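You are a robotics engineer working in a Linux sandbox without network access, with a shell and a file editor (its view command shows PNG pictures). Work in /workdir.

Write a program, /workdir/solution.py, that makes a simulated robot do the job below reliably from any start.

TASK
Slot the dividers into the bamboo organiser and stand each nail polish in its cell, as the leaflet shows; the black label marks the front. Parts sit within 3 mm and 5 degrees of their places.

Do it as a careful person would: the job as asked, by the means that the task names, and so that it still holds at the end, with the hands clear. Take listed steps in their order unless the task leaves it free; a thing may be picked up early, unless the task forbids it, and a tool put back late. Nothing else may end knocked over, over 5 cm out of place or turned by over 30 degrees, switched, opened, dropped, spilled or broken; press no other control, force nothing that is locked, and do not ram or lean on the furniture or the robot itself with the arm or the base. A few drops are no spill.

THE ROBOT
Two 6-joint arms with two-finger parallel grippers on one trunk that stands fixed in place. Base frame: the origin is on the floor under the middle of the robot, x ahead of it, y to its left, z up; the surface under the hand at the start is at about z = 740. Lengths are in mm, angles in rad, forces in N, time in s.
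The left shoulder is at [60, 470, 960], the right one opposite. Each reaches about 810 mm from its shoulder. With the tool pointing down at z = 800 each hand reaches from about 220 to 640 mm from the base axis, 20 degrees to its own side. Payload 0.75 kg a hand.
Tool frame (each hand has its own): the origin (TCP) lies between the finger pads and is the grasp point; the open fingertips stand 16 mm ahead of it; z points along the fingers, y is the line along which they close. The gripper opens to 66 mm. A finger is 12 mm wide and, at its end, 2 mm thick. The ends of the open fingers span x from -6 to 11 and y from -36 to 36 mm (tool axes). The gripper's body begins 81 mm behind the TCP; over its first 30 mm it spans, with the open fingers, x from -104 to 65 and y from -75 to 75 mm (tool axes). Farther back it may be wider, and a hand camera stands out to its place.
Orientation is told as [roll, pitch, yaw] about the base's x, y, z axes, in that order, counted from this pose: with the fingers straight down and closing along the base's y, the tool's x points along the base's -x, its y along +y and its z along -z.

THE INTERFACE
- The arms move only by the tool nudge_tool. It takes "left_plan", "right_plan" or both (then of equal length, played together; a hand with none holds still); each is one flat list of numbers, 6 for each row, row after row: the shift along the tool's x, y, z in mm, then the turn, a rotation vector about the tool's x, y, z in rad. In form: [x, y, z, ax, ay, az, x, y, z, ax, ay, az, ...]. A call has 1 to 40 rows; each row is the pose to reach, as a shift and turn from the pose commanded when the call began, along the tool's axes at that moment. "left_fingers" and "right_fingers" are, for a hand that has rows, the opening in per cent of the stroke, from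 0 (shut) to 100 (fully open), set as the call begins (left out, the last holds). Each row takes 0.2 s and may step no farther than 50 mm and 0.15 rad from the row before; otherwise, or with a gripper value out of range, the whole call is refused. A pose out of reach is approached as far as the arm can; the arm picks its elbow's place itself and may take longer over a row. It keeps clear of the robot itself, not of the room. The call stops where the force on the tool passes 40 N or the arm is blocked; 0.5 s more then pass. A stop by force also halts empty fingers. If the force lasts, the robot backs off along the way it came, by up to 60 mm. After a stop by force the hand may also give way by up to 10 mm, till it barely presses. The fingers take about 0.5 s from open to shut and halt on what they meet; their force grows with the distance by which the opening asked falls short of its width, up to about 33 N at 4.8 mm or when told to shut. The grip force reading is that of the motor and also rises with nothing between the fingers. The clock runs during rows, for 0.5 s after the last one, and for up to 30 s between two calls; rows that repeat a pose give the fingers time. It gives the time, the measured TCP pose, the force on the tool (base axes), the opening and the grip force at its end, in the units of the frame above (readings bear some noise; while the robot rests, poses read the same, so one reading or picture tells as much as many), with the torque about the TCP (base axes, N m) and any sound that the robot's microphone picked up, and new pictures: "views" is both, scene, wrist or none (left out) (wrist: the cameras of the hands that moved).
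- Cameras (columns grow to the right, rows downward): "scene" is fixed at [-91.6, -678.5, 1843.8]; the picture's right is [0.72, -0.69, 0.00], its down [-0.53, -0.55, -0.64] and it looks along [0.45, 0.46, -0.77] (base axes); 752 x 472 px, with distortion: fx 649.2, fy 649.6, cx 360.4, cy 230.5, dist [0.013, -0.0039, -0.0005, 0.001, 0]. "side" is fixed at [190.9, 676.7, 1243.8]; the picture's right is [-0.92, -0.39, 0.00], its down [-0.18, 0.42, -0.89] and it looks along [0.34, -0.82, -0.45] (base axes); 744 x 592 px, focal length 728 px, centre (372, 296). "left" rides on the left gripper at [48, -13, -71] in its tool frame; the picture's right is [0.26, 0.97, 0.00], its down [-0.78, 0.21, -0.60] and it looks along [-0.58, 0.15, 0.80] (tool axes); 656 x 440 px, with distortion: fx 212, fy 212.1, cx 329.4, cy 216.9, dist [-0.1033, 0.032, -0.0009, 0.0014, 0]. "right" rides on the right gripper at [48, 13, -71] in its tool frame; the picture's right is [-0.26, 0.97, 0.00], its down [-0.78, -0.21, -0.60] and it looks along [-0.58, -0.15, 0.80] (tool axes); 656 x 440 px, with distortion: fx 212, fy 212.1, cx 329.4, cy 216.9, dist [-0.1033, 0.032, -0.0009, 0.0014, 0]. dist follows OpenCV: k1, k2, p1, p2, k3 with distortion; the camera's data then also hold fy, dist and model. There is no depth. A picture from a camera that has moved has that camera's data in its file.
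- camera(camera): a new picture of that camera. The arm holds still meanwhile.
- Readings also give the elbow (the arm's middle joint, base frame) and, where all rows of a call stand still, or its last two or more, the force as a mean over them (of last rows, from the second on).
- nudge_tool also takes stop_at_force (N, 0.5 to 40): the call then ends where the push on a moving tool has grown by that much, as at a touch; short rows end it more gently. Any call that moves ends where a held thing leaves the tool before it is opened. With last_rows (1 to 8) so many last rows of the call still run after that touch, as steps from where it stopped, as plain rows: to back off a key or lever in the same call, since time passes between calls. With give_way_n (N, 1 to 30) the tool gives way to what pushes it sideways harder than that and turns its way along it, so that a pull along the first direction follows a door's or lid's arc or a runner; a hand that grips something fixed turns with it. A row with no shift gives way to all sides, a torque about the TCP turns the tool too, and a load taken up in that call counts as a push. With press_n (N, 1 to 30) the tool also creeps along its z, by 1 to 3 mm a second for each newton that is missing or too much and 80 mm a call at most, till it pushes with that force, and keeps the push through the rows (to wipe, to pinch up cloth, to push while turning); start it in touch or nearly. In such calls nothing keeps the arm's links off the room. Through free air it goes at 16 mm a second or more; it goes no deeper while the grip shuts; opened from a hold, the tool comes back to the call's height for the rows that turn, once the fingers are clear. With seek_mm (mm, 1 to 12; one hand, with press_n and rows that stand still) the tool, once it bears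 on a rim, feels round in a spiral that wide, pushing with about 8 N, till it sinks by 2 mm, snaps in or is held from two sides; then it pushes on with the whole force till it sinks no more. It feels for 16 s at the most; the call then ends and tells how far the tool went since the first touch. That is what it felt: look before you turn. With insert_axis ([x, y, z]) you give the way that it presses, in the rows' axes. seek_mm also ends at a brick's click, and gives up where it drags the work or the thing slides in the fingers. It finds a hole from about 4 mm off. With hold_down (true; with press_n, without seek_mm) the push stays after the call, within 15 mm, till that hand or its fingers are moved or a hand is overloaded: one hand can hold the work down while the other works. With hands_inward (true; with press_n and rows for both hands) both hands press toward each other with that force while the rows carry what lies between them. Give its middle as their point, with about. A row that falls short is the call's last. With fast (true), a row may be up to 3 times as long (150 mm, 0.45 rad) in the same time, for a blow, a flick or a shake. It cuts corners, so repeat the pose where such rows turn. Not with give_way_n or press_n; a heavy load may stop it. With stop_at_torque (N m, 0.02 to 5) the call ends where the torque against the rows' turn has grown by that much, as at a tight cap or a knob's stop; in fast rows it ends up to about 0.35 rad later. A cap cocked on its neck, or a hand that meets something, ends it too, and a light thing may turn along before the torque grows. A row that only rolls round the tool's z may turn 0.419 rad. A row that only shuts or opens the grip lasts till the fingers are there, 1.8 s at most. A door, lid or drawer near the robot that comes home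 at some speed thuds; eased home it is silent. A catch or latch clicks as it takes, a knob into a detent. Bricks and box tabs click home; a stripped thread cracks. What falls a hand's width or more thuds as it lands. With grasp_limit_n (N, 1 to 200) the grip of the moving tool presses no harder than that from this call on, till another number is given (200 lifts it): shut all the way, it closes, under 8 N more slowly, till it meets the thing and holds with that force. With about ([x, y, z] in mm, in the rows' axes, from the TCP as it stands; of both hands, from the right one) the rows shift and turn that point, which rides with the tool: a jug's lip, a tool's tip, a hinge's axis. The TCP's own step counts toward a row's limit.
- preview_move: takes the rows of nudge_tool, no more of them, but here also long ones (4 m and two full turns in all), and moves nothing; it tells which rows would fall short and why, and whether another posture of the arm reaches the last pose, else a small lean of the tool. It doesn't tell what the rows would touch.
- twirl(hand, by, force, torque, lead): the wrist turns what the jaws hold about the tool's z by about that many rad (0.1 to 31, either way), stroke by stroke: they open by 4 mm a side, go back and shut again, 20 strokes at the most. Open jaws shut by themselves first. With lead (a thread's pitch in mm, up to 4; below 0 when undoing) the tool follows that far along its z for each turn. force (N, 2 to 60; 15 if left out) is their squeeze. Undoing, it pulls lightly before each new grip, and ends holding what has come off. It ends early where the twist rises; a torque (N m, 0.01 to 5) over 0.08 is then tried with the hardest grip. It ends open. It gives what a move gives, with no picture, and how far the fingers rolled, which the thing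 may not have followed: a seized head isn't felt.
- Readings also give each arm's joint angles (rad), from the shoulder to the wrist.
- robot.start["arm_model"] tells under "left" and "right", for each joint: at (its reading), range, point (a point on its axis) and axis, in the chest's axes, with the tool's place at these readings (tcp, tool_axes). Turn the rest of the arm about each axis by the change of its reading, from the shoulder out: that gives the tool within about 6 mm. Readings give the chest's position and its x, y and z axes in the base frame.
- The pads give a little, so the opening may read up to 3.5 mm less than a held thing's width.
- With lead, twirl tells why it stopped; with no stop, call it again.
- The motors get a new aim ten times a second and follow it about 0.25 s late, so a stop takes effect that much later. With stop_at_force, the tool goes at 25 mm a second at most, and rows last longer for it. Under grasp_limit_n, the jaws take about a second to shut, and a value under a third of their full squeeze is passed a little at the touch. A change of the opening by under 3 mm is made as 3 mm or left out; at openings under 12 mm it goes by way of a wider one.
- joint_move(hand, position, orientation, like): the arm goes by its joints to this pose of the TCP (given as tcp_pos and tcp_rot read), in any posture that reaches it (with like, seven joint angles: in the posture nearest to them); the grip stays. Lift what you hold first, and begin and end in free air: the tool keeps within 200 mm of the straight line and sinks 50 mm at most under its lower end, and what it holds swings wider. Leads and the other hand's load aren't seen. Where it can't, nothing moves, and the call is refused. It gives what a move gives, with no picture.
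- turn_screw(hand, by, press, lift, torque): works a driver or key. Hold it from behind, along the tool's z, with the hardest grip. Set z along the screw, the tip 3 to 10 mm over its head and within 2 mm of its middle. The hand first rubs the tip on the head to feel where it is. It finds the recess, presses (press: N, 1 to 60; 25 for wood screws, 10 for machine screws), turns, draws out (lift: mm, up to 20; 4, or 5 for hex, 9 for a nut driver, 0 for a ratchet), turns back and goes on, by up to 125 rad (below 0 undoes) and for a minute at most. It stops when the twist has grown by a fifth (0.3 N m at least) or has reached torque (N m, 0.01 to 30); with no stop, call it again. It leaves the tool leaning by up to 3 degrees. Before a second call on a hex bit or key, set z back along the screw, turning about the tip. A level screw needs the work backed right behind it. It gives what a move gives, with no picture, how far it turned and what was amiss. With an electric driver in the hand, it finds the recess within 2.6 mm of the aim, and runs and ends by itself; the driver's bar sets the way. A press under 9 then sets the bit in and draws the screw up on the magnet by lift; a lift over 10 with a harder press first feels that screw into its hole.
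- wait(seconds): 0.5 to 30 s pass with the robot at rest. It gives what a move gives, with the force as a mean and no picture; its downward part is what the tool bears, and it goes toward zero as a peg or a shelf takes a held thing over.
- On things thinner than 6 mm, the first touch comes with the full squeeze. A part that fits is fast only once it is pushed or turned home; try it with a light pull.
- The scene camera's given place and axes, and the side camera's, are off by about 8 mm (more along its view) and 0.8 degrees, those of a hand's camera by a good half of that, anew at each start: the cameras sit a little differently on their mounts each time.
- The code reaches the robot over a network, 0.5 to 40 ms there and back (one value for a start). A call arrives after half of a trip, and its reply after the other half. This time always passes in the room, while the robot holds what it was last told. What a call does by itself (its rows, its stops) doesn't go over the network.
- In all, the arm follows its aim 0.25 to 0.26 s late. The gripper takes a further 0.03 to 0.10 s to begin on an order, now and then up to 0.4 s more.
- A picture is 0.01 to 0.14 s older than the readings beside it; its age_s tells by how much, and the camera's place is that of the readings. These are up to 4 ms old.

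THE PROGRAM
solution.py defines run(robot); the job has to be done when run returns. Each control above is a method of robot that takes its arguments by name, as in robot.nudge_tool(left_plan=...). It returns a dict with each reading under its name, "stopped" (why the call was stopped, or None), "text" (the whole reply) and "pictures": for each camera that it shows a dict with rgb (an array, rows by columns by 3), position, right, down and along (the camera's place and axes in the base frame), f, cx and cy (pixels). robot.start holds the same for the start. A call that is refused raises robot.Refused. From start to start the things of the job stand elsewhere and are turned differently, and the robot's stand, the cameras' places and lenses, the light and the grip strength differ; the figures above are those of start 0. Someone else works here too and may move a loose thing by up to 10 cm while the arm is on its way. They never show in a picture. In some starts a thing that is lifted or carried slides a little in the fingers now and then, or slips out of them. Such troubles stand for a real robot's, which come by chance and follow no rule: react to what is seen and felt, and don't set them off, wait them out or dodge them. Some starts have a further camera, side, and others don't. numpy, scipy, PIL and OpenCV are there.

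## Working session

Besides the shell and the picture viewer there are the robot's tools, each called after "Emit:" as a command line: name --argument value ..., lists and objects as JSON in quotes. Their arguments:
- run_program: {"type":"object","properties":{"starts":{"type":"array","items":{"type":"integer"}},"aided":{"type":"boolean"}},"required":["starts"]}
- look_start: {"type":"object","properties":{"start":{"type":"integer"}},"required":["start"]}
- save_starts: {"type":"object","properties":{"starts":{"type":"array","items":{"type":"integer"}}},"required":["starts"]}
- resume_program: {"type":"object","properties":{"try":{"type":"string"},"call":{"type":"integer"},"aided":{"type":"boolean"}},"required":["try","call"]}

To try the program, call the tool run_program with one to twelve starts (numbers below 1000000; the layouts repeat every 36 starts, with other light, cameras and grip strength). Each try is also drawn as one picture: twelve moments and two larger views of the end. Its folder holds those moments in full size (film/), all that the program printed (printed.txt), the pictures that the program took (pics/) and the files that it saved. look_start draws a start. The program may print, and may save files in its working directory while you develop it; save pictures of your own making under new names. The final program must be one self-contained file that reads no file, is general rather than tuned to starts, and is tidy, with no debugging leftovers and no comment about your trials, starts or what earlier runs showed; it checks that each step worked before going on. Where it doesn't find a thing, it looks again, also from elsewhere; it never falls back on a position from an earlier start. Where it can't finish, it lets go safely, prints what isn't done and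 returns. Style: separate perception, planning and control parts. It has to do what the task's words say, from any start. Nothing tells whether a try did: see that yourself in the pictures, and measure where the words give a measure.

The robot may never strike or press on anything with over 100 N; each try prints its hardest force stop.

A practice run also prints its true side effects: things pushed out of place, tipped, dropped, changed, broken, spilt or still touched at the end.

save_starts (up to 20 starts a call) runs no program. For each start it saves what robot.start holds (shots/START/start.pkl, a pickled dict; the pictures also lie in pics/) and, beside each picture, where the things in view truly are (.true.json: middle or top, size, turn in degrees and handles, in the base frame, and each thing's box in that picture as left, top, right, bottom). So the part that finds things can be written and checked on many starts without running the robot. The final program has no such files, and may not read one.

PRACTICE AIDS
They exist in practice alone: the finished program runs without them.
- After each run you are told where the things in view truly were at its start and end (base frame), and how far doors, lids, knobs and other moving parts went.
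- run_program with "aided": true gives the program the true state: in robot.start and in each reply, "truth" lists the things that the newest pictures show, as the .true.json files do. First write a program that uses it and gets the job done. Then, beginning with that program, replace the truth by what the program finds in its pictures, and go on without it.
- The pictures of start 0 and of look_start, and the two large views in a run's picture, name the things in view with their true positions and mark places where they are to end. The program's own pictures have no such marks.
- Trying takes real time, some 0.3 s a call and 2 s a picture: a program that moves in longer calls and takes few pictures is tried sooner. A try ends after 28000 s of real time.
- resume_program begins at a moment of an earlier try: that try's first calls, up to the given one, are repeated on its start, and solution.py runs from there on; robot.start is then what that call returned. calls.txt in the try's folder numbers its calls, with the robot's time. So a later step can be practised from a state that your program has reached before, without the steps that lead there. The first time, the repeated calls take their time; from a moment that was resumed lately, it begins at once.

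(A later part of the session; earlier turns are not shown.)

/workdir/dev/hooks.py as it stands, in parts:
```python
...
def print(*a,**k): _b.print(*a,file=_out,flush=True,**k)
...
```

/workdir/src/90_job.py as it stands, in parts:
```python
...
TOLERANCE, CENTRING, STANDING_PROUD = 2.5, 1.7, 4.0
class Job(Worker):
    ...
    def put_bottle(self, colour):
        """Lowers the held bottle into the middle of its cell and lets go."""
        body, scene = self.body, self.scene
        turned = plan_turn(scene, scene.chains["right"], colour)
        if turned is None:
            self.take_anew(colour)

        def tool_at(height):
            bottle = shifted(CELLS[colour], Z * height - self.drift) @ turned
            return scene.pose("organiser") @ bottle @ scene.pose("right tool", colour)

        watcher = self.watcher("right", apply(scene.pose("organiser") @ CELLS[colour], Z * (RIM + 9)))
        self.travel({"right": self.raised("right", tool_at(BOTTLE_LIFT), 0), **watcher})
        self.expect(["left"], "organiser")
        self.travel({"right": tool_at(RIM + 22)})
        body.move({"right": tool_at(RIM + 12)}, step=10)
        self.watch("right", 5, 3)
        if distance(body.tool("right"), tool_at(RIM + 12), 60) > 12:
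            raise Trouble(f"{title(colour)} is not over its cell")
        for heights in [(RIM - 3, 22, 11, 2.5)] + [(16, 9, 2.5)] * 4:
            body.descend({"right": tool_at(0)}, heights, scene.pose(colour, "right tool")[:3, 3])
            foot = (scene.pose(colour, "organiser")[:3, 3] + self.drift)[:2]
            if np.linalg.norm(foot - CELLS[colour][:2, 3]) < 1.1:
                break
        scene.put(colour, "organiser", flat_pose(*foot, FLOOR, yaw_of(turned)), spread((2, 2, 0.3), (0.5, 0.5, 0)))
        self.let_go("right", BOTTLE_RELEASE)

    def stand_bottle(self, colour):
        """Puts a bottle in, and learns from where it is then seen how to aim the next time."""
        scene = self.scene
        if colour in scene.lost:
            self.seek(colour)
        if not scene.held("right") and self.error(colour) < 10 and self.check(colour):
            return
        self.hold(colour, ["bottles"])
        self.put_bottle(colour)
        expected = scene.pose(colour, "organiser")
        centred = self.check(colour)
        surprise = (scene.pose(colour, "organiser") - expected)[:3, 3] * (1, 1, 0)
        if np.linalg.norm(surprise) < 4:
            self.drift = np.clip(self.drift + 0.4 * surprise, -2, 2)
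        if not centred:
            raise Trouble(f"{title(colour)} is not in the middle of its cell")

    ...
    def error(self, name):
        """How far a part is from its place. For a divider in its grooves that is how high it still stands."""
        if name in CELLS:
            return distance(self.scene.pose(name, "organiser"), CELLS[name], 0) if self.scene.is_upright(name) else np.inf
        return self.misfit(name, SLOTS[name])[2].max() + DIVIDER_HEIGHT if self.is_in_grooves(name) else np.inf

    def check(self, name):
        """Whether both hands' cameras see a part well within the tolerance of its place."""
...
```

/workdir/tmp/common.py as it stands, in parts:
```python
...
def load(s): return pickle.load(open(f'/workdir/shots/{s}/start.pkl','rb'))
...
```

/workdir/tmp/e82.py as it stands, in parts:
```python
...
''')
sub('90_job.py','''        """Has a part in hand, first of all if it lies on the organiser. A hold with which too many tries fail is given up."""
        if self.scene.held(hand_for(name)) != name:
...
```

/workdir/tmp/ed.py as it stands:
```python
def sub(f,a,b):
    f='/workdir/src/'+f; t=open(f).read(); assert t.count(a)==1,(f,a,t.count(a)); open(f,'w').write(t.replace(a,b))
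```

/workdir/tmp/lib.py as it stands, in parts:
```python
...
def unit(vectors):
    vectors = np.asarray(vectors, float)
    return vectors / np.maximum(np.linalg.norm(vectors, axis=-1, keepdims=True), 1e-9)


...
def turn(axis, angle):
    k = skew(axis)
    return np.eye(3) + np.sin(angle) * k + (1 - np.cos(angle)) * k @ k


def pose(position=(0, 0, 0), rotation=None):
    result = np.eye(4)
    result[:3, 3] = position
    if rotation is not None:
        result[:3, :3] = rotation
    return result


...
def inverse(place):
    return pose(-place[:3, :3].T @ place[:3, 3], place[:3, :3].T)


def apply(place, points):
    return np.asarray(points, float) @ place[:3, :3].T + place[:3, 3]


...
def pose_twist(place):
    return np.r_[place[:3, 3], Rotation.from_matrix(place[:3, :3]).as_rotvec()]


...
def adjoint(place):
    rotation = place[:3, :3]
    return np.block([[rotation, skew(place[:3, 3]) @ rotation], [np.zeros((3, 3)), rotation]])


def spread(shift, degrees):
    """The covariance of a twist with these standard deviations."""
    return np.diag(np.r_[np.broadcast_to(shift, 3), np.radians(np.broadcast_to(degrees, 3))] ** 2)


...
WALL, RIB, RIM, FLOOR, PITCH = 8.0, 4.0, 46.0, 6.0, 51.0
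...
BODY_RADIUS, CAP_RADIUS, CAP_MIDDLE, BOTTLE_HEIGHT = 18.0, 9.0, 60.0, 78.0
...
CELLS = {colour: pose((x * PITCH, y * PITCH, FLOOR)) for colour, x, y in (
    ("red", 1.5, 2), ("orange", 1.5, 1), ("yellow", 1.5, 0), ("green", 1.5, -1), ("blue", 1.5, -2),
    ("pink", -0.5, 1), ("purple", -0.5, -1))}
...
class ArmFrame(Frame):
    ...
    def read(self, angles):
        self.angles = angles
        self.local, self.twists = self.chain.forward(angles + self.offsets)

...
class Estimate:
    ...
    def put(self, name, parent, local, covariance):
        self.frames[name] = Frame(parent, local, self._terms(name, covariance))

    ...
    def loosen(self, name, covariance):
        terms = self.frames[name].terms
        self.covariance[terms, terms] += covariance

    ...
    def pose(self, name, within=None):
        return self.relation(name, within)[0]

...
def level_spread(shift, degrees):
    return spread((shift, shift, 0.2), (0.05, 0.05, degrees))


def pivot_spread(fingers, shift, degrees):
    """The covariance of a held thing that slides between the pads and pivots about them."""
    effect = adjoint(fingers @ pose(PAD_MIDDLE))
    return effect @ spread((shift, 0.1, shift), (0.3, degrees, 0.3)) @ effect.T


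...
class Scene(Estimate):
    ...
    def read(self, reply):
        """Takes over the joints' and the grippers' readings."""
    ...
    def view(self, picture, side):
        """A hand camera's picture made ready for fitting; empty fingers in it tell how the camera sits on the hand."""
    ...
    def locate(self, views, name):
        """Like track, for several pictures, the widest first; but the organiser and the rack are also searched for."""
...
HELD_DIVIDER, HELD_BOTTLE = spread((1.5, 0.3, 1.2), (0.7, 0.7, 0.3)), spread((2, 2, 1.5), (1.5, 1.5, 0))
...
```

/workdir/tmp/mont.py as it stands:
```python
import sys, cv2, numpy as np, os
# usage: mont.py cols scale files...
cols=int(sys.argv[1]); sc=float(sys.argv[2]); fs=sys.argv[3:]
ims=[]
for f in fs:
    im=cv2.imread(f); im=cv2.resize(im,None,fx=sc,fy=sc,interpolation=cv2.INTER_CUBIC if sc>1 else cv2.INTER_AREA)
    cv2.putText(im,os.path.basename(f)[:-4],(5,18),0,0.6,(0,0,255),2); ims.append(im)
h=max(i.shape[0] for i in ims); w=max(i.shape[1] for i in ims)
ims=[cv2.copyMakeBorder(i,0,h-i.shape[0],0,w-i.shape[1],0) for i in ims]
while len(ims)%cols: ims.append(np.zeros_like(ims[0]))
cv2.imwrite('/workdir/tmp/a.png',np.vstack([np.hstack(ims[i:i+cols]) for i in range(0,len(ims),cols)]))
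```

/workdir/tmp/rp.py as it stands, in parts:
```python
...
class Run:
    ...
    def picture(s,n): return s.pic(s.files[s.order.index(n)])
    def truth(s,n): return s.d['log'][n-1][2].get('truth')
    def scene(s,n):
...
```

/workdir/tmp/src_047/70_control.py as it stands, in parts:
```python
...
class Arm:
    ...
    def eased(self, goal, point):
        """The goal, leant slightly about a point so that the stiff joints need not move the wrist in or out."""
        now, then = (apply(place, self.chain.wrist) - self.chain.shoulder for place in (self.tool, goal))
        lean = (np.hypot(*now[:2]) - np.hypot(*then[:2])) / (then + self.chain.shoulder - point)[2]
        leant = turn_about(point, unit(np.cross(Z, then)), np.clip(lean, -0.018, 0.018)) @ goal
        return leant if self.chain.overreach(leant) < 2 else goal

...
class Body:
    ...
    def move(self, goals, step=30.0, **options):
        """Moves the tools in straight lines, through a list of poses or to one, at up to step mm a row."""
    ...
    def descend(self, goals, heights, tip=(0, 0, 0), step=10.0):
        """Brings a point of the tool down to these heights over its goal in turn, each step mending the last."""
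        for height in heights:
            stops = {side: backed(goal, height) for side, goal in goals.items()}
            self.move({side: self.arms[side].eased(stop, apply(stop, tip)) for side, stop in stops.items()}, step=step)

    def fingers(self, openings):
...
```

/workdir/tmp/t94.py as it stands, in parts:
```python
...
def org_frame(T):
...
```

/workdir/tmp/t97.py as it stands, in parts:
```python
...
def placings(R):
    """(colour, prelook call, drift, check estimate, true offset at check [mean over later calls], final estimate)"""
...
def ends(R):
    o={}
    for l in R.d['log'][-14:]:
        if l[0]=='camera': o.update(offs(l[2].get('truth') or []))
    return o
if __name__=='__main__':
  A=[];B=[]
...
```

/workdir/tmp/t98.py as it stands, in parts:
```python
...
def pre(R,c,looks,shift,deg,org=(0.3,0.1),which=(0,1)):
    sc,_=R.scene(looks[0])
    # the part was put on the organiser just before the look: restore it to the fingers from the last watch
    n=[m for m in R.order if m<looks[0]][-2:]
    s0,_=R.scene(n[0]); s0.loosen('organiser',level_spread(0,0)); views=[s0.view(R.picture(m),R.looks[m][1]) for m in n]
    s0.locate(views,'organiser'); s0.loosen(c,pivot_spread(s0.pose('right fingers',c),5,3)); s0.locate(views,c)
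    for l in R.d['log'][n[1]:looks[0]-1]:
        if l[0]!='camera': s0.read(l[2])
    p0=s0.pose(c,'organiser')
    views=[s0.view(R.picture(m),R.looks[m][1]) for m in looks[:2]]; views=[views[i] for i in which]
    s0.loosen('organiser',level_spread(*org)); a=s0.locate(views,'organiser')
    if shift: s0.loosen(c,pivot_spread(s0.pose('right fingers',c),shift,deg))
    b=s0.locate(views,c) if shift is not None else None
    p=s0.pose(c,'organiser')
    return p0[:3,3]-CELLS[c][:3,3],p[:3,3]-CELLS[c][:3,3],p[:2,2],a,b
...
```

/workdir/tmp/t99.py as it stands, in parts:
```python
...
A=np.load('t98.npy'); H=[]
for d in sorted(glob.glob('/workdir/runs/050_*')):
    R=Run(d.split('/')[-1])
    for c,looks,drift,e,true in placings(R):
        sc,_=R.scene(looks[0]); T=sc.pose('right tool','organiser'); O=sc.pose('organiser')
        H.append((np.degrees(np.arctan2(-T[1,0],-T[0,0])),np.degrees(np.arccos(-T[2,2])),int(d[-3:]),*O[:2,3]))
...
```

```bash
cd /workdir/tmp && cat > t100.py <<'E'
# check replay with variants; truth = mean of the offset at the check and at the end
from t97 import *
from multiprocessing import Pool
def clone(sc):
    s=copy.copy(sc); s.frames={k:copy.copy(f) for k,f in sc.frames.items()}; s.covariance=sc.covariance.copy(); return s
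def cases(R):
    P=placings(R); end=ends(R); last={p[0]:p for p in P}
    for p in P:
        c,looks,drift,e,true=p
        if last[c] is p and c in end: true=np.nanmean([true,end[c]],0)
        yield c,looks,true
def variants(R,c,looks):
    sc,_=R.scene(looks[2]); views=[sc.view(R.picture(n),R.looks[n][1]) for n in looks[2:4]]
    sc.locate(views,'organiser'); out={}
    for name,dz,sz,which in (('base',0,0.3,(0,1)),('free z',0,2,(0,1)),('z0',0,0.01,(0,1)),('z+.5',0.5,0.01,(0,1)),('z+1',1,0.01,(0,1)),('left',0,.01,(0,)),('right',0,.01,(1,))):
        s=clone(sc); L=s.frames[c].local.copy(); L[2,3]=FLOOR+dz; s.put(c,'organiser',L,spread((2,2,sz),(0.5,0.5,0) if name=='base' else (0.01,0.01,0)))
        s.locate([views[i] for i in which],c); p=s.pose(c,'organiser'); out[name]=np.r_[p[:3,3]-CELLS[c][:3,3],np.degrees(p[:2,2])]
    return out
def one(d):
    R=Run(d.split('/')[-1]); return [(list(CELLS).index(c),true,variants(R,c,looks)) for c,looks,true in cases(R)]
def table(A):
    I=np.array([a[0] for a in A]); T=np.array([a[1] for a in A])
    for n in A[0][2]:
        E=np.array([a[2][n] for a in A]); d=T-E[:,:2]
        print('%-8s'%n,np.nanmean(d,0).round(2).tolist(),np.nanstd(d,0).round(2).tolist(),'rest',E[:,2:].mean(0).round(2).tolist(),E[:,2:].std(0).round(2).tolist(),' '.join('%s(%.1f %.1f)'%(list(CELLS)[i][0],*np.nanmean(d[I==i],0)) for i in range(7)))
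if __name__=='__main__':
  cv2.setNumThreads(1)
  table(sum(Pool(2).map(one,sorted(glob.glob('/workdir/runs/050_*'))),[]))
E
time OMP_NUM_THREADS=1 OPENBLAS_NUM_THREADS=1 python t100.py; python - <<'E'
import json,glob
T=json.load(open(sorted(glob.glob('/workdir/shots/0/pics/*scene.true.json'))[0]))
for t in (T if isinstance(T,list) else T.get('things',T)): print(t)
E
```

```text
base     [-0.35, -0.1] [0.42, 0.47] rest [-0.01, -0.13, -0.11] [0.06, 0.14, 0.18] r(-0.4 -0.5) o(-0.4 -0.3) y(-0.3 -0.1) g(-0.4 0.0) b(-0.2 0.1) p(-0.3 0.1) p(-0.3 0.1)
free z   [-0.22, -0.02] [0.4, 0.46] rest [-0.1, -0.0, -0.0] [0.34, 0.0, 0.0] r(-0.4 -0.3) o(-0.2 -0.1) y(-0.1 0.1) g(-0.3 -0.1) b(-0.1 0.1) p(-0.1 0.3) p(-0.2 0.1)
z0       [-0.18, 0.01] [0.38, 0.46] rest [-0.0, -0.0, -0.0] [0.0, 0.0, 0.0] r(-0.3 -0.3) o(-0.2 -0.1) y(-0.1 0.1) g(-0.2 -0.1) b(0.0 0.2) p(-0.2 0.2) p(-0.2 0.2)
z+.5     [-0.04, 0.11] [0.38, 0.46] rest [0.5, -0.0, -0.0] [0.0, 0.0, 0.0] r(-0.2 -0.1) o(-0.1 0.0) y(0.0 0.1) g(-0.0 0.0) b(0.1 0.3) p(-0.0 0.3) p(-0.0 0.2)
z+1      [0.1, 0.26] [0.38, 0.42] rest [1.0, -0.0, -0.0] [0.0, 0.0, 0.0] r(-0.1 0.1) o(0.1 0.2) y(0.2 0.3) g(0.1 0.1) b(0.3 0.5) p(0.1 0.4) p(0.1 0.3)
left     [-0.35, -0.25] [0.46, 0.69] rest [-0.0, -0.0, 0.0] [0.0, 0.0, 0.0] r(-0.5 -0.8) o(-0.4 -0.2) y(-0.4 -0.1) g(-0.5 -0.5) b(-0.0 -0.3) p(-0.3 0.4) p(-0.3 -0.1)
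right    [-0.09, 0.04] [0.42, 0.47] rest [0.0, -0.0, -0.0] [0.0, 0.0, 0.0] r(-0.2 -0.3) o(-0.1 -0.1) y(-0.0 0.1) g(-0.1 -0.1) b(0.0 0.2) p(-0.1 0.3) p(-0.2 0.2)
{'name': 'long divider', 'centre': [565.0, 236.0, 765.0], 'size': [257.0, 5.0, 40.0], 'yaw': 0.0, 'tilt': 0, 'foot_top_z': [745.0, 785.0], 'box': [251, 137, 335, 202]}
{'name': 'long divider', 'centre': [565.0, 170.0, 765.0], 'size': [257.0, 5.0, 40.0], 'yaw': 0.0, 'tilt': 0, 'foot_top_z': [745.0, 785.0], 'box': [269, 152, 349, 217]}
{'name': 'long divider', 'centre': [565.0, 104.0, 765.0], 'size': [257.0, 5.0, 40.0], 'yaw': 0.0, 'tilt': 0, 'foot_top_z': [745.0, 785.0], 'box': [287, 197, 325, 233]}
{'name': 'short divider', 'centre': [565.0, 269.0, 765.0], 'size': [206.0, 5.0, 40.0], 'yaw': 0.0, 'tilt': 0, 'foot_top_z': [745.0, 785.0], 'box': [251, 135, 318, 188]}
{'name': 'short divider', 'centre': [565.0, 203.0, 765.0], 'size': [206.0, 5.0, 40.0], 'yaw': 0.0, 'tilt': 0, 'foot_top_z': [745.0, 785.0], 'box': [268, 148, 336, 203]}
{'name': 'short divider', 'centre': [565.0, 137.0, 765.0], 'size': [206.0, 5.0, 40.0], 'yaw': 0.0, 'tilt': 0, 'foot_top_z': [745.0, 785.0], 'box': [287, 179, 328, 219]}
{'name': 'short divider', 'centre': [565.0, 71.0, 765.0], 'size': [206.0, 5.0, 40.0], 'yaw': 0.0, 'tilt': 0, 'foot_top_z': [745.0, 785.0], 'box': [306, 210, 326, 235]}
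{'name': 'nail polish bottle', 'centre': [592.0, -437.0, 784.0], 'size': [36.0, 36.0, 78.0], 'yaw': -90.0, 'tilt': 0, 'foot_top_z': [745.0, 823.0], 'box': [520, 317, 543, 350]}
{'name': 'nail polish bottle', 'centre': [528.0, -363.0, 784.0], 'size': [36.0, 36.0, 78.0], 'yaw': -90.0, 'tilt': 0, 'foot_top_z': [745.0, 823.0], 'box': [469, 314, 491, 346]}
{'name': 'nail polish bottle', 'centre': [464.0, -437.0, 784.0], 'size': [36.0, 36.0, 78.0], 'yaw': -90.0, 'tilt': 0, 'foot_top_z': [745.0, 823.0], 'box': [478, 359, 500, 393]}
{'name': 'nail polish bottle', 'centre': [656.0, -363.0, 784.0], 'size': [36.0, 36.0, 78.0], 'yaw': -90.0, 'tilt': 0, 'foot_top_z': [745.0, 823.0], 'box': [510, 275, 531, 308]}
{'name': 'nail polish bottle', 'centre': [464.0, -363.0, 784.0], 'size': [36.0, 36.0, 78.0], 'yaw': -90.0, 'tilt': 0, 'foot_top_z': [745.0, 823.0], 'box': [448, 334, 469, 367]}
{'name': 'nail polish bottle', 'centre': [528.0, -437.0, 784.0], 'size': [36.0, 36.0, 78.0], 'yaw': -90.0, 'tilt': 0, 'foot_top_z': [745.0, 823.0], 'box': [500, 338, 522, 371]}
{'name': 'nail polish bottle', 'centre': [592.0, -363.0, 784.0], 'size': [36.0, 36.0, 78.0], 'yaw': -90.0, 'tilt': 0, 'foot_top_z': [745.0, 823.0], 'box': [490, 294, 511, 326]}
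{'name': 'bamboo organiser', 'centre': [540.0, -140.0, 763.0], 'size': [274.0, 223.0, 46.0], 'yaw': -90.0, 'tilt': 0, 'foot_top_z': [740.0, 786.0], 'box': [318, 196, 487, 343]}
{'name': 'white tray', 'centre': [560.0, -400.0, 745.0], 'size': [150.0, 270.0, 11.0], 'yaw': -90.0, 'tilt': 0, 'foot_top_z': [740.0, 751.0], 'box': [432, 280, 574, 410]}
real	0m57.554s
user	1m40.235s
sys	0m0.427s
```

```bash
cd /workdir/tmp && cat > t101.py <<'E'
# in-hand replay with variants of the prior; gives the predicted foot at release
from t100 import *
def variants(R,c,looks):
    n=[m for m in R.order if m<looks[0]][-3:]
    s0,v=R.scene(n[0]); s0.locate([v],'organiser')
    def advance(s,a,b):
        for l in R.d['log'][a:b-1]:
            if l[0]!='camera': s.read(l[2])
    advance(s0,n[0],n[1]); s0.loosen('organiser',level_spread(1,.3))
    views=[s0.view(R.picture(m),R.looks[m][1]) for m in n[1:]]; s0.locate(views,'organiser'); out={}
    for name,held,piv,which in VAR:
        s=clone(s0); s.put(c,'right fingers',s.frames[c].local,held)
        if piv: s.loosen(c,pivot_spread(s.pose('right fingers',c),*piv))
        before=s.pose(c,'right fingers'); ok=s.locate([views[i] for i in which],c); change=pose_twist(inverse(before)@s.pose(c,'right fingers'))
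        advance(s,n[2],looks[0]); p=s.pose(c,'organiser'); out[name]=np.r_[p[:3,3]-CELLS[c][:3,3],np.degrees(p[:2,2]),ok is True]
    return out
def about_cap(s,t):
    a=adjoint(pose(Z*CAP_MIDDLE)); return a@spread((s,s,1.5),(t,t,0))@a.T
VAR=[('base',HELD_BOTTLE,(5,3),(0,1)),('blind',HELD_BOTTLE,None,()),('t.7',about_cap(2,.7),(5,.01),(0,1)),('t.4',about_cap(2,.4),(5,.01),(0,1)),('t.2',about_cap(2,.2),(5,.01),(0,1)),
 ('t.4s.7',about_cap(.7,.4),None,(0,1)),('right t.3',about_cap(2,.3),(5,.01),(1,)),('left t.3',about_cap(2,.3),(5,.01),(0,)),('r,l',HELD_BOTTLE,(5,3),(1,0))]
def one(d):
    R=Run(d.split('/')[-1]); return [(list(CELLS).index(c),true,variants(R,c,looks)) for c,looks,true in cases(R)]
if __name__=='__main__':
  cv2.setNumThreads(1)
  A=sum(Pool(2).map(one,sorted(glob.glob('/workdir/runs/050_*'))),[]); pickle.dump(A,open('t101.pkl','wb')); table(A)
E
time OMP_NUM_THREADS=1 OPENBLAS_NUM_THREADS=1 python t101.py
```

```text
base     [-0.82, -0.63] [0.69, 0.79] rest [2.53, -0.15, -0.23, 1.0] [0.82, 0.25, 0.45, 0.0] r(-1.0 -1.4) o(-0.9 -0.8) y(-0.5 -0.7) g(-1.0 -0.5) b(-0.7 -0.3) p(-0.7 -0.2) p(-0.9 -0.1)
blind    [-0.62, -0.45] [0.82, 0.85] rest [1.6, 0.26, 0.15, 0.0] [1.0, 0.41, 0.39, 0.0] r(-0.2 -0.9) o(-0.6 -0.5) y(-0.3 -0.3) g(-1.4 -0.9) b(-0.4 -0.0) p(-0.4 -0.2) p(-1.2 -0.2)
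t.7      [-0.83, -0.59] [0.68, 0.79] rest [2.44, -0.05, -0.11, 1.0] [0.82, 0.29, 0.38, 0.0] r(-1.0 -1.4) o(-0.8 -0.7) y(-0.5 -0.7) g(-1.0 -0.5) b(-0.8 -0.3) p(-0.7 -0.2) p(-0.9 -0.1)
t.4      [-0.83, -0.57] [0.69, 0.81] rest [2.34, 0.06, 0.0, 1.0] [0.8, 0.32, 0.36, 0.0] r(-1.0 -1.4) o(-0.8 -0.7) y(-0.6 -0.6) g(-1.0 -0.5) b(-0.7 -0.3) p(-0.6 -0.1) p(-0.9 -0.0)
t.2      [-0.8, -0.54] [0.7, 0.84] rest [2.28, 0.19, 0.12, 1.0] [0.8, 0.36, 0.37, 0.0] r(-1.0 -1.4) o(-0.8 -0.7) y(-0.6 -0.6) g(-0.9 -0.5) b(-0.7 -0.2) p(-0.6 -0.1) p(-0.8 0.1)
t.4s.7   [-0.86, -0.6] [0.69, 0.79] rest [2.24, 0.1, 0.01, 1.0] [0.82, 0.32, 0.34, 0.0] r(-1.0 -1.4) o(-0.8 -0.8) y(-0.6 -0.7) g(-1.1 -0.5) b(-0.8 -0.3) p(-0.7 -0.2) p(-1.0 -0.1)
right t.3 [-1.03, -0.72] [0.73, 0.86] rest [1.87, 0.27, 0.12, 1.0] [0.97, 0.34, 0.36, 0.0] r(-1.1 -1.6) o(-0.9 -0.9) y(-0.7 -0.8) g(-1.4 -0.5) b(-1.1 -0.4) p(-0.9 -0.3) p(-1.1 -0.1)
left t.3 [-0.69, 0.37] [0.85, 1.12] rest [2.44, 0.25, 0.16, 1.0] [1.05, 0.41, 0.39, 0.0] r(-1.1 0.3) o(-1.1 0.0) y(-0.6 -0.2) g(-0.6 -0.2) b(-0.0 1.5) p(-0.6 0.4) p(-0.6 0.7)
r,l      [-0.92, -0.68] [0.74, 0.86] rest [2.24, -0.05, -0.09, 1.0] [1.08, 0.7, 0.56, 0.0] r(-1.1 -1.6) o(-0.9 -0.9) y(-0.6 -0.8) g(-1.3 -0.5) b(-1.0 -0.4) p(-0.7 -0.2) p(-0.7 -0.0)
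real	1m15.656s
user	2m14.370s
sys	0m0.464s
```

```bash
cd /workdir/tmp && grep -n "BOTTLE_RELEASE\|BOTTLE_LIFT" ../src/6*.py | head -3; cat > t102.py <<'E'
from t100 import *
import t98
P=np.load('t98.npy'); H=np.load('t99.npy'); A=[]; k=0
def centre(T,c):
    f=org_frame(T or [])
    if f is None: return np.full(3,np.nan)
    q=[np.r_[(np.array(t['centre'][:2])-f[0])@turn(Z,f[1])[:2,:2]-CELLS[c][:2,3],t['centre'][2]-785] for t in T if 'bottle' in t['name']]
    return min(q,key=lambda p:np.hypot(*p[:2]))
for d in sorted(glob.glob('/workdir/runs/050_*')):
    R=Run(d.split('/')[-1])
    for c,looks,drift,e,true in placings(R):
        pre=centre(R.truth(looks[0]),c); est=P[k,7:10]+np.r_[P[k,16:18]*39,0]
        n=[m for m in R.order if m<looks[0]][-2]; hov=centre(R.truth(n),c)
        A.append(np.r_[pre-est,true-pre[:2],pre[2],list(CELLS).index(c)])
        if np.linalg.norm(true-P[k,7:9])>2.2: print(d[-3:],c,looks,'true-est at bottom',(pre-est).round(1),'after-before',(true-pre[:2]).round(1),'z',pre[2],H[k,:2].round())
        k+=1
A=np.array(A); f=lambda n,x:print(n,np.nanmean(x,0).round(2).tolist(),np.nanstd(x,0).round(2).tolist())
f('all',A[:,:6])
for i,c in enumerate(CELLS): f(c,A[A[:,-1]==i,:6])
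E
python t102.py
```

```text
../src/60_planning.py:13:APPROACH, DIVIDER_LIFT, BOTTLE_LIFT = 28.0, 62.0, BOTTLE_HEIGHT + 20
../src/60_planning.py:17:WALL_OPENING, DIVIDER_OPENING, SCOOP_OPENING, EDGE_OPENING, BOTTLE_OPENING, BOTTLE_RELEASE = 38.0, 19.0, 52.0, 56.0, 44.0, 32.0
../src/60_planning.py:188:    costs = effort(strain(chain, tools, BOTTLE_LIFT)) + np.where(askew(chain, tools) < 1.2, 6 * askew(chain, tools), np.inf)
198 red [260, 261, 264, 265] true-est at bottom [-1.6  0.1 -0.2] after-before [-0.9 -1.1] z 2.0 [60. 24.]
199 red [265, 266, 269, 270] true-est at bottom [-0.8 -0.8  0.3] after-before [-1.6 -2.3] z 5.0 [60. 24.]
199 red [290, 291, 294, 295] true-est at bottom [ 0.5 -1.6 -0.4] after-before [-1.8 -1.3] z 3.0 [71. 24.]
200 red [251, 252, 255, 256] true-est at bottom [-0.9 -0.5 -0.2] after-before [-0.9 -1.1] z 4.0 [60. 29.]
203 red [272, 273, 276, 277] true-est at bottom [-0.7 -0.5 -0.2] after-before [-1.6 -2.3] z 3.0 [60. 29.]
222 red [257, 258, 261, 262] true-est at bottom [-1.  -0.5  0.2] after-before [-0.8 -1.2] z 1.0 [59. 25.]
222 red [294, 295, 298, 299] true-est at bottom [-1.4 -0.8  0.4] after-before [-0.8 -1.2] z 2.0 [70. 25.]
227 green [329, 330, 333, 334] true-est at bottom [-0.9 -1.1  0.2] after-before [-1.  -0.1] z 3.0 [40. 25.]
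all [-0.17, -0.03, -0.48, -0.55, -0.42, 1.76] [0.53, 0.53, 0.57, 0.67, 0.8, 1.01]
red [-0.7, -0.47, -0.04, -0.43, -0.97, 2.06] [0.59, 0.5, 0.56, 0.8, 0.71, 1.35]
orange [-0.28, -0.09, -0.39, -0.57, -0.58, 1.75] [0.5, 0.35, 0.51, 0.6, 0.48, 0.83]
yellow [-0.07, 0.07, -0.58, -0.25, -0.69, 1.5] [0.24, 0.63, 0.34, 0.58, 0.61, 0.87]
green [-0.28, 0.01, -0.05, -0.5, -0.15, 2.25] [0.38, 0.5, 0.38, 0.76, 0.63, 0.92]
blue [-0.04, -0.09, -0.56, -0.51, -0.05, 1.69] [0.42, 0.4, 0.46, 0.42, 0.89, 0.82]
pink [0.21, 0.43, -1.07, -0.73, -0.31, 1.25] [0.26, 0.37, 0.3, 0.43, 0.65, 1.09]
purple [0.2, 0.17, -0.83, -0.91, -0.01, 1.69] [0.4, 0.37, 0.4, 0.69, 0.88, 0.46]
```

```bash
cd /workdir/tmp && cat > t103.py <<'E'
from t100 import *
H=np.load('t99.npy'); A=[]; k=0
def bottle(T,near): 
    return min([np.array(t['centre']) for t in T if 'bottle' in t['name']] or [np.full(3,np.nan)],key=lambda p:np.linalg.norm(p-near))
for d in sorted(glob.glob('/workdir/runs/050_*')):
    R=Run(d.split('/')[-1]); log=R.d['log']
    for c,looks,drift,e,true in placings(R):
        a,b=looks[1],looks[1]+1; p0=np.array(log[a-3][2]['right_tcp_pos']); p1=np.array(log[b-1][2]['right_tcp_pos'])
        b0=bottle(R.truth(a),p0); b1=bottle(R.truth(b),p0); b2=bottle(R.truth(b+1),p0)
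        sc,_=R.scene(looks[0]); T=sc.pose('right tool'); h=-np.r_[T[:2,0],0]; h=unit(h); M=np.array([h,np.cross(Z,h),Z])
        rows=np.reshape(log[b-1][1]['right_plan'],(-1,6))[-1]
        A.append(np.r_[M@(p1-p0),M@(b1-b0),M@(b2-b1),M@T[:3,:3]@rows[:3],b0[2]-785,H[k,1],sc.opening['right']]); k+=1
A=np.array(A); f=lambda n,x:print(n,np.nanmean(x,0).round(2).tolist(),np.nanstd(x,0).round(2).tolist())
f('tcp',A[:,:3]);f('opening',A[:,3:6]);f('retreat',A[:,6:9]);f('command',A[:,9:12]); f('rest',A[:,12:])
ok=np.isfinite(A).all(1); print(np.corrcoef(A[ok].T)[3].round(2).tolist()); print(np.corrcoef(A[ok].T)[4].round(2).tolist())
for z in range(6): f(z,A[A[:,12]==z][:,[0,1,3,4,6,7]]) if (A[:,12]==z).any() else 0
E
python t103.py
```

```text
tcp [-0.27, -0.13, -0.88] [0.53, 0.46, 0.68]
opening [-0.73, 0.15, -1.75] [0.71, 0.7, 1.01]
retreat [0.0, 0.0, 0.0] [0.0, 0.0, 0.0]
command [0.01, 0.02, 0.2] [0.17, 0.12, 0.29]
rest [1.75, 21.36, 17.27] [1.01, 3.29, 0.12]
[-0.12, 0.19, -0.08, 1.0, 0.04, 0.38, nan, nan, nan, 0.05, -0.22, -0.29, -0.38, -0.07, 0.03]
[-0.02, 0.06, -0.01, 0.04, 1.0, 0.13, nan, nan, nan, 0.01, -0.05, -0.03, -0.13, -0.07, 0.04]
0 [-0.29, -0.17, -0.29, 0.22, 0.0, 0.0] [0.62, 0.63, 0.34, 0.55, 0.0, 0.0]
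1 [-0.24, -0.03, -0.55, 0.29, 0.0, 0.0] [0.43, 0.38, 0.59, 0.66, 0.0, 0.0]
2 [-0.37, -0.18, -0.79, 0.11, 0.0, 0.0] [0.53, 0.47, 0.63, 0.69, 0.0, 0.0]
3 [-0.14, -0.13, -1.01, -0.01, 0.0, 0.0] [0.56, 0.38, 0.87, 0.9, 0.0, 0.0]
4 [0.05, -0.26, -1.11, -0.09, 0.0, 0.0] [0.66, 0.35, 0.81, 0.32, 0.0, 0.0]
5 [-0.19, -0.55, -2.82, 0.24, 0.0, 0.0] [0.0, 0.0, 0.0, 0.0, 0.0, 0.0]
```

```bash
cd /workdir/tmp && python - <<'E'
from ed import *
sub('90_job.py','''        for heights in [(RIM - 3, 22, 11, 2.5)] + [(16, 9, 2.5)] * 4:
''','''        for heights in [(RIM - 3, 20, 8, -0.7)] + [(14, 7, -0.7)] * 5:
''')
sub('90_job.py','''CELLS[colour][:2, 3]) < 1.1:''','''CELLS[colour][:2, 3]) < 0.9:''')
sub('90_job.py','''spread((2, 2, 0.3), (0.5, 0.5, 0)))''','''spread((2, 2, 0.1), (0.05, 0.05, 0)))''')
sub('90_job.py','''        """Lowers the held bottle into the middle of its cell and lets go."""''','''        """Lowers the held bottle into its cell, anew until it touches down in the middle, and lets go."""''')
sub('90_job.py','''self.drift + 0.4 * surprise''','''self.drift + 0.3 * surprise''')
sub('70_control.py','''            self.move({side: self.arms[side].eased(stop, apply(stop, tip)) for side, stop in stops.items()}, step=step)
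''','''            stops = {side: self.arms[side].eased(stop, apply(stop, tip)) for side, stop in stops.items()}
            self.move(stops, step=step, free=height >= 0)
''')
E
cd .. && python tmp/lint.py && python build.py dev/hooks.py && sed -n '/# Bottles. The drift/,/# Checks/p' src/90_job.py; tmp/show.sh 050_start205 350 375 all 2>/dev/null | head -40
```

```text
unused def run
unused arg effect place
2461 lines; longer than 120/130/140: [67, 0, 0]
    # Bottles. The drift is how far beside its aim a bottle tends to come to stand, in the organiser's frame.

    def put_bottle(self, colour):
        """Lowers the held bottle into its cell, anew until it touches down in the middle, and lets go."""
        body, scene = self.body, self.scene
        turned = plan_turn(scene, scene.chains["right"], colour)
        if turned is None:
            self.take_anew(colour)

        def tool_at(height):
            bottle = shifted(CELLS[colour], Z * height - self.drift) @ turned
            return scene.pose("organiser") @ bottle @ scene.pose("right tool", colour)

        watcher = self.watcher("right", apply(scene.pose("organiser") @ CELLS[colour], Z * (RIM + 9)))
        self.travel({"right": self.raised("right", tool_at(BOTTLE_LIFT), 0), **watcher})
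        self.expect(["left"], "organiser")
        self.travel({"right": tool_at(RIM + 22)})
        body.move({"right": tool_at(RIM + 12)}, step=10)
        self.watch("right", 5, 3)
        if distance(body.tool("right"), tool_at(RIM + 12), 60) > 12:
            raise Trouble(f"{title(colour)} is not over its cell")
        for heights in [(RIM - 3, 20, 8, -0.7)] + [(14, 7, -0.7)] * 5:
            body.descend({"right": tool_at(0)}, heights, scene.pose(colour, "right tool")[:3, 3])
            foot = (scene.pose(colour, "organiser")[:3, 3] + self.drift)[:2]
            if np.linalg.norm(foot - CELLS[colour][:2, 3]) < 0.9:
                break
        scene.put(colour, "organiser", flat_pose(*foot, FLOOR, yaw_of(turned)), spread((2, 2, 0.1), (0.05, 0.05, 0)))
        self.let_go("right", BOTTLE_RELEASE)

    def stand_bottle(self, colour):
        """Puts a bottle in, and learns from where it is then seen how to aim the next time."""
        scene = self.scene
        if colour in scene.lost:
            self.seek(colour)
        if not scene.held("right") and self.error(colour) < 10 and self.check(colour):
            return
        self.hold(colour, ["bottles"])
        self.put_bottle(colour)
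        expected = scene.pose(colour, "organiser")
        centred = self.check(colour)
        surprise = (scene.pose(colour, "organiser") - expected)[:3, 3] * (1, 1, 0)
        if np.linalg.norm(surprise) < 4:
            self.drift = np.clip(self.drift + 0.3 * surprise, -2, 2)
        if not centred:
            raise Trouble(f"{title(colour)} is not in the middle of its cell")

    # Checks
   [353] left : orgr 0.85/606 s-1.0 
   [354] right: orgr 0.94/1131 s-1.0 
   [353] left : blue 0.86/28 s-1.0 | blue true-est [0.1 0.3 0. ] tilt 0
   [354] right: blue 0.70/90 s-1.0 | blue true-est [0.2 0.7 0. ] tilt 0
      error blue 2.1 [-1.6  1.3 -0. ]
[354] TROUBLE the blue bottle is not in the middle of its cell
      error blue 2.1 [-1.6  1.3 -0. ]
   [355] left : orgr 0.85/607 s-1.0 
   [356] right: orgr 0.91/1130 s-1.0 
   [355] left : blue 0.86/29 s-1.0 | blue true-est [0.1 0.6 0. ] tilt 0
   [356] right: blue 0.71/90 s-1.0 | blue true-est [0.2 0.7 0. ] tilt 0
      error blue 2.0 [-1.5  1.3 -0. ]
[356] t=640 take blue
      grip blue [ 384. -109.  747.] z-axis [-0. -0.  1.] x-axis [ 1. -0.  0.] open 44 width 18 crowd 0 held [ 0.  0. 69.] tilt 20
   [358] right: orgr 0.92/1369 s-1.0 blue 0.68/97 s-1.0 gren 0.46/48 s-1.0 yelw 0.80/15 s-1.0 | blue true-est [ 0.2  0.7 -0. ] tilt 0| gren true-est [-0.2  0.3 -0.1] tilt
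   [360] right: orgr 0.93/1118 s-1.0 blue 0.52/112 s-1.0 | blue true-est [ 0.2  0.7 -0. ] tilt 0
[360] TROUBLE the blue bottle is not where it was
[361] t=648 seek blue
   [363] right: orgr 0.90/1026 s-1.0 rack 0.00/0 s-1.0 blue 0.79/41 s-1.0 blue 0.79/41 s-1.0 blue 0.69/41 s-1.0 blue 0.16/51 s-1.0 blue 0.19/44 s-1.0 blue 0.76/41 s- | bl
   [365] right: orgr 0.85/982 s-1.0 rack 0.00/0 s-1.0 blue 0.69/42 s-1.0 | blue true-est [-0.4  1.2  0.2] tilt 0
   [367] right: orgr 0.86/1131 s-1.0 rack 0.00/0 s-1.0 blue 0.81/37 s-1.0 | blue true-est [-0.4  1.1  0.2] tilt 0
      error blue 1.4 [-1.1  0.9 -0.2]
   [368] left : orgr 0.00/0 s-1.0 
   [369] right: orgr 0.86/1125 s-1.0 
   [368] left : blue 0.00/0 s-1.0 | blue true-est [-0.4  1.1  0.2] tilt 0
   [369] right: blue 0.81/37 s-1.0 | blue true-est [-0.4  1.1  0.2] tilt 0
      error blue 1.4 [-1.1  0.9 -0.2]
[369] t=662 take pink
      grip pink [ 575. -287.  746.] z-axis [-0.  0.  1.] x-axis [1. 0. 0.] open 44 width 18 crowd 0 held [ 0.  0. 69.] tilt 20
   [371] right: pink 0.79/115 s-1.0 pure 0.90/68 s-1.0 
   [373] right: pink 0.83/138 s-1.0 pure 0.89/70 s-1.0 
```

```bash
cd /workdir && python tmp/mont.py 2 0.9 runs/050_start205/d354.jpg runs/050_start205/d360.jpg
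```

```text
(no output)
```

View /workdir/tmp/a.png

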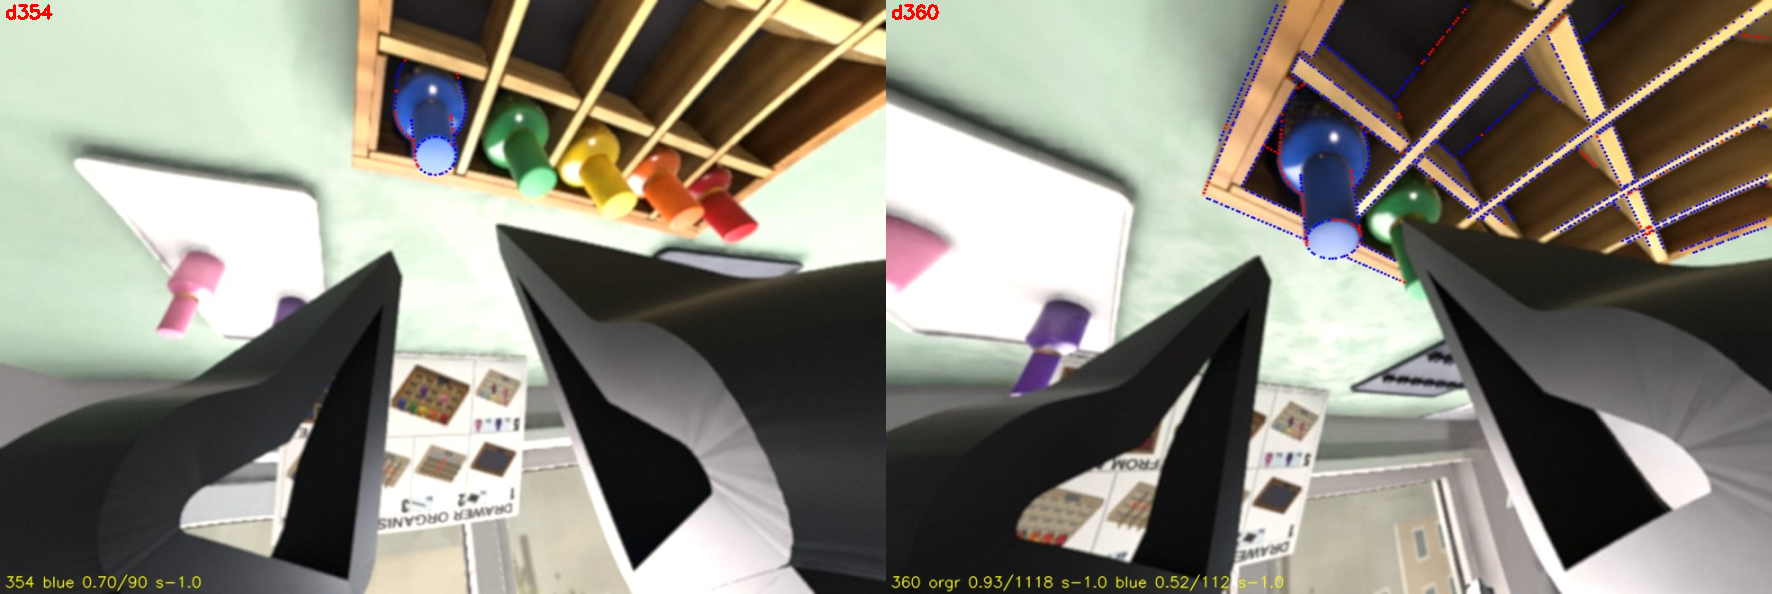

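```bash
cd /workdir/tmp && python - <<'E'
from ed import *
sub('90_job.py','''self.error(colour) < 10 and self.check(colour)''','''self.error(colour) < CENTRING and self.check(colour)''')
sub('90_job.py','''        if not centred:
''','''        if not centred:
            scene.loosen(colour, spread(1, (0.5, 0.5, 0)))
''')
E
cd .. && python tmp/lint.py && python build.py dev/hooks.py
```

```text
unused def run
unused arg effect place
2462 lines; longer than 120/130/140: [67, 0, 0]
```

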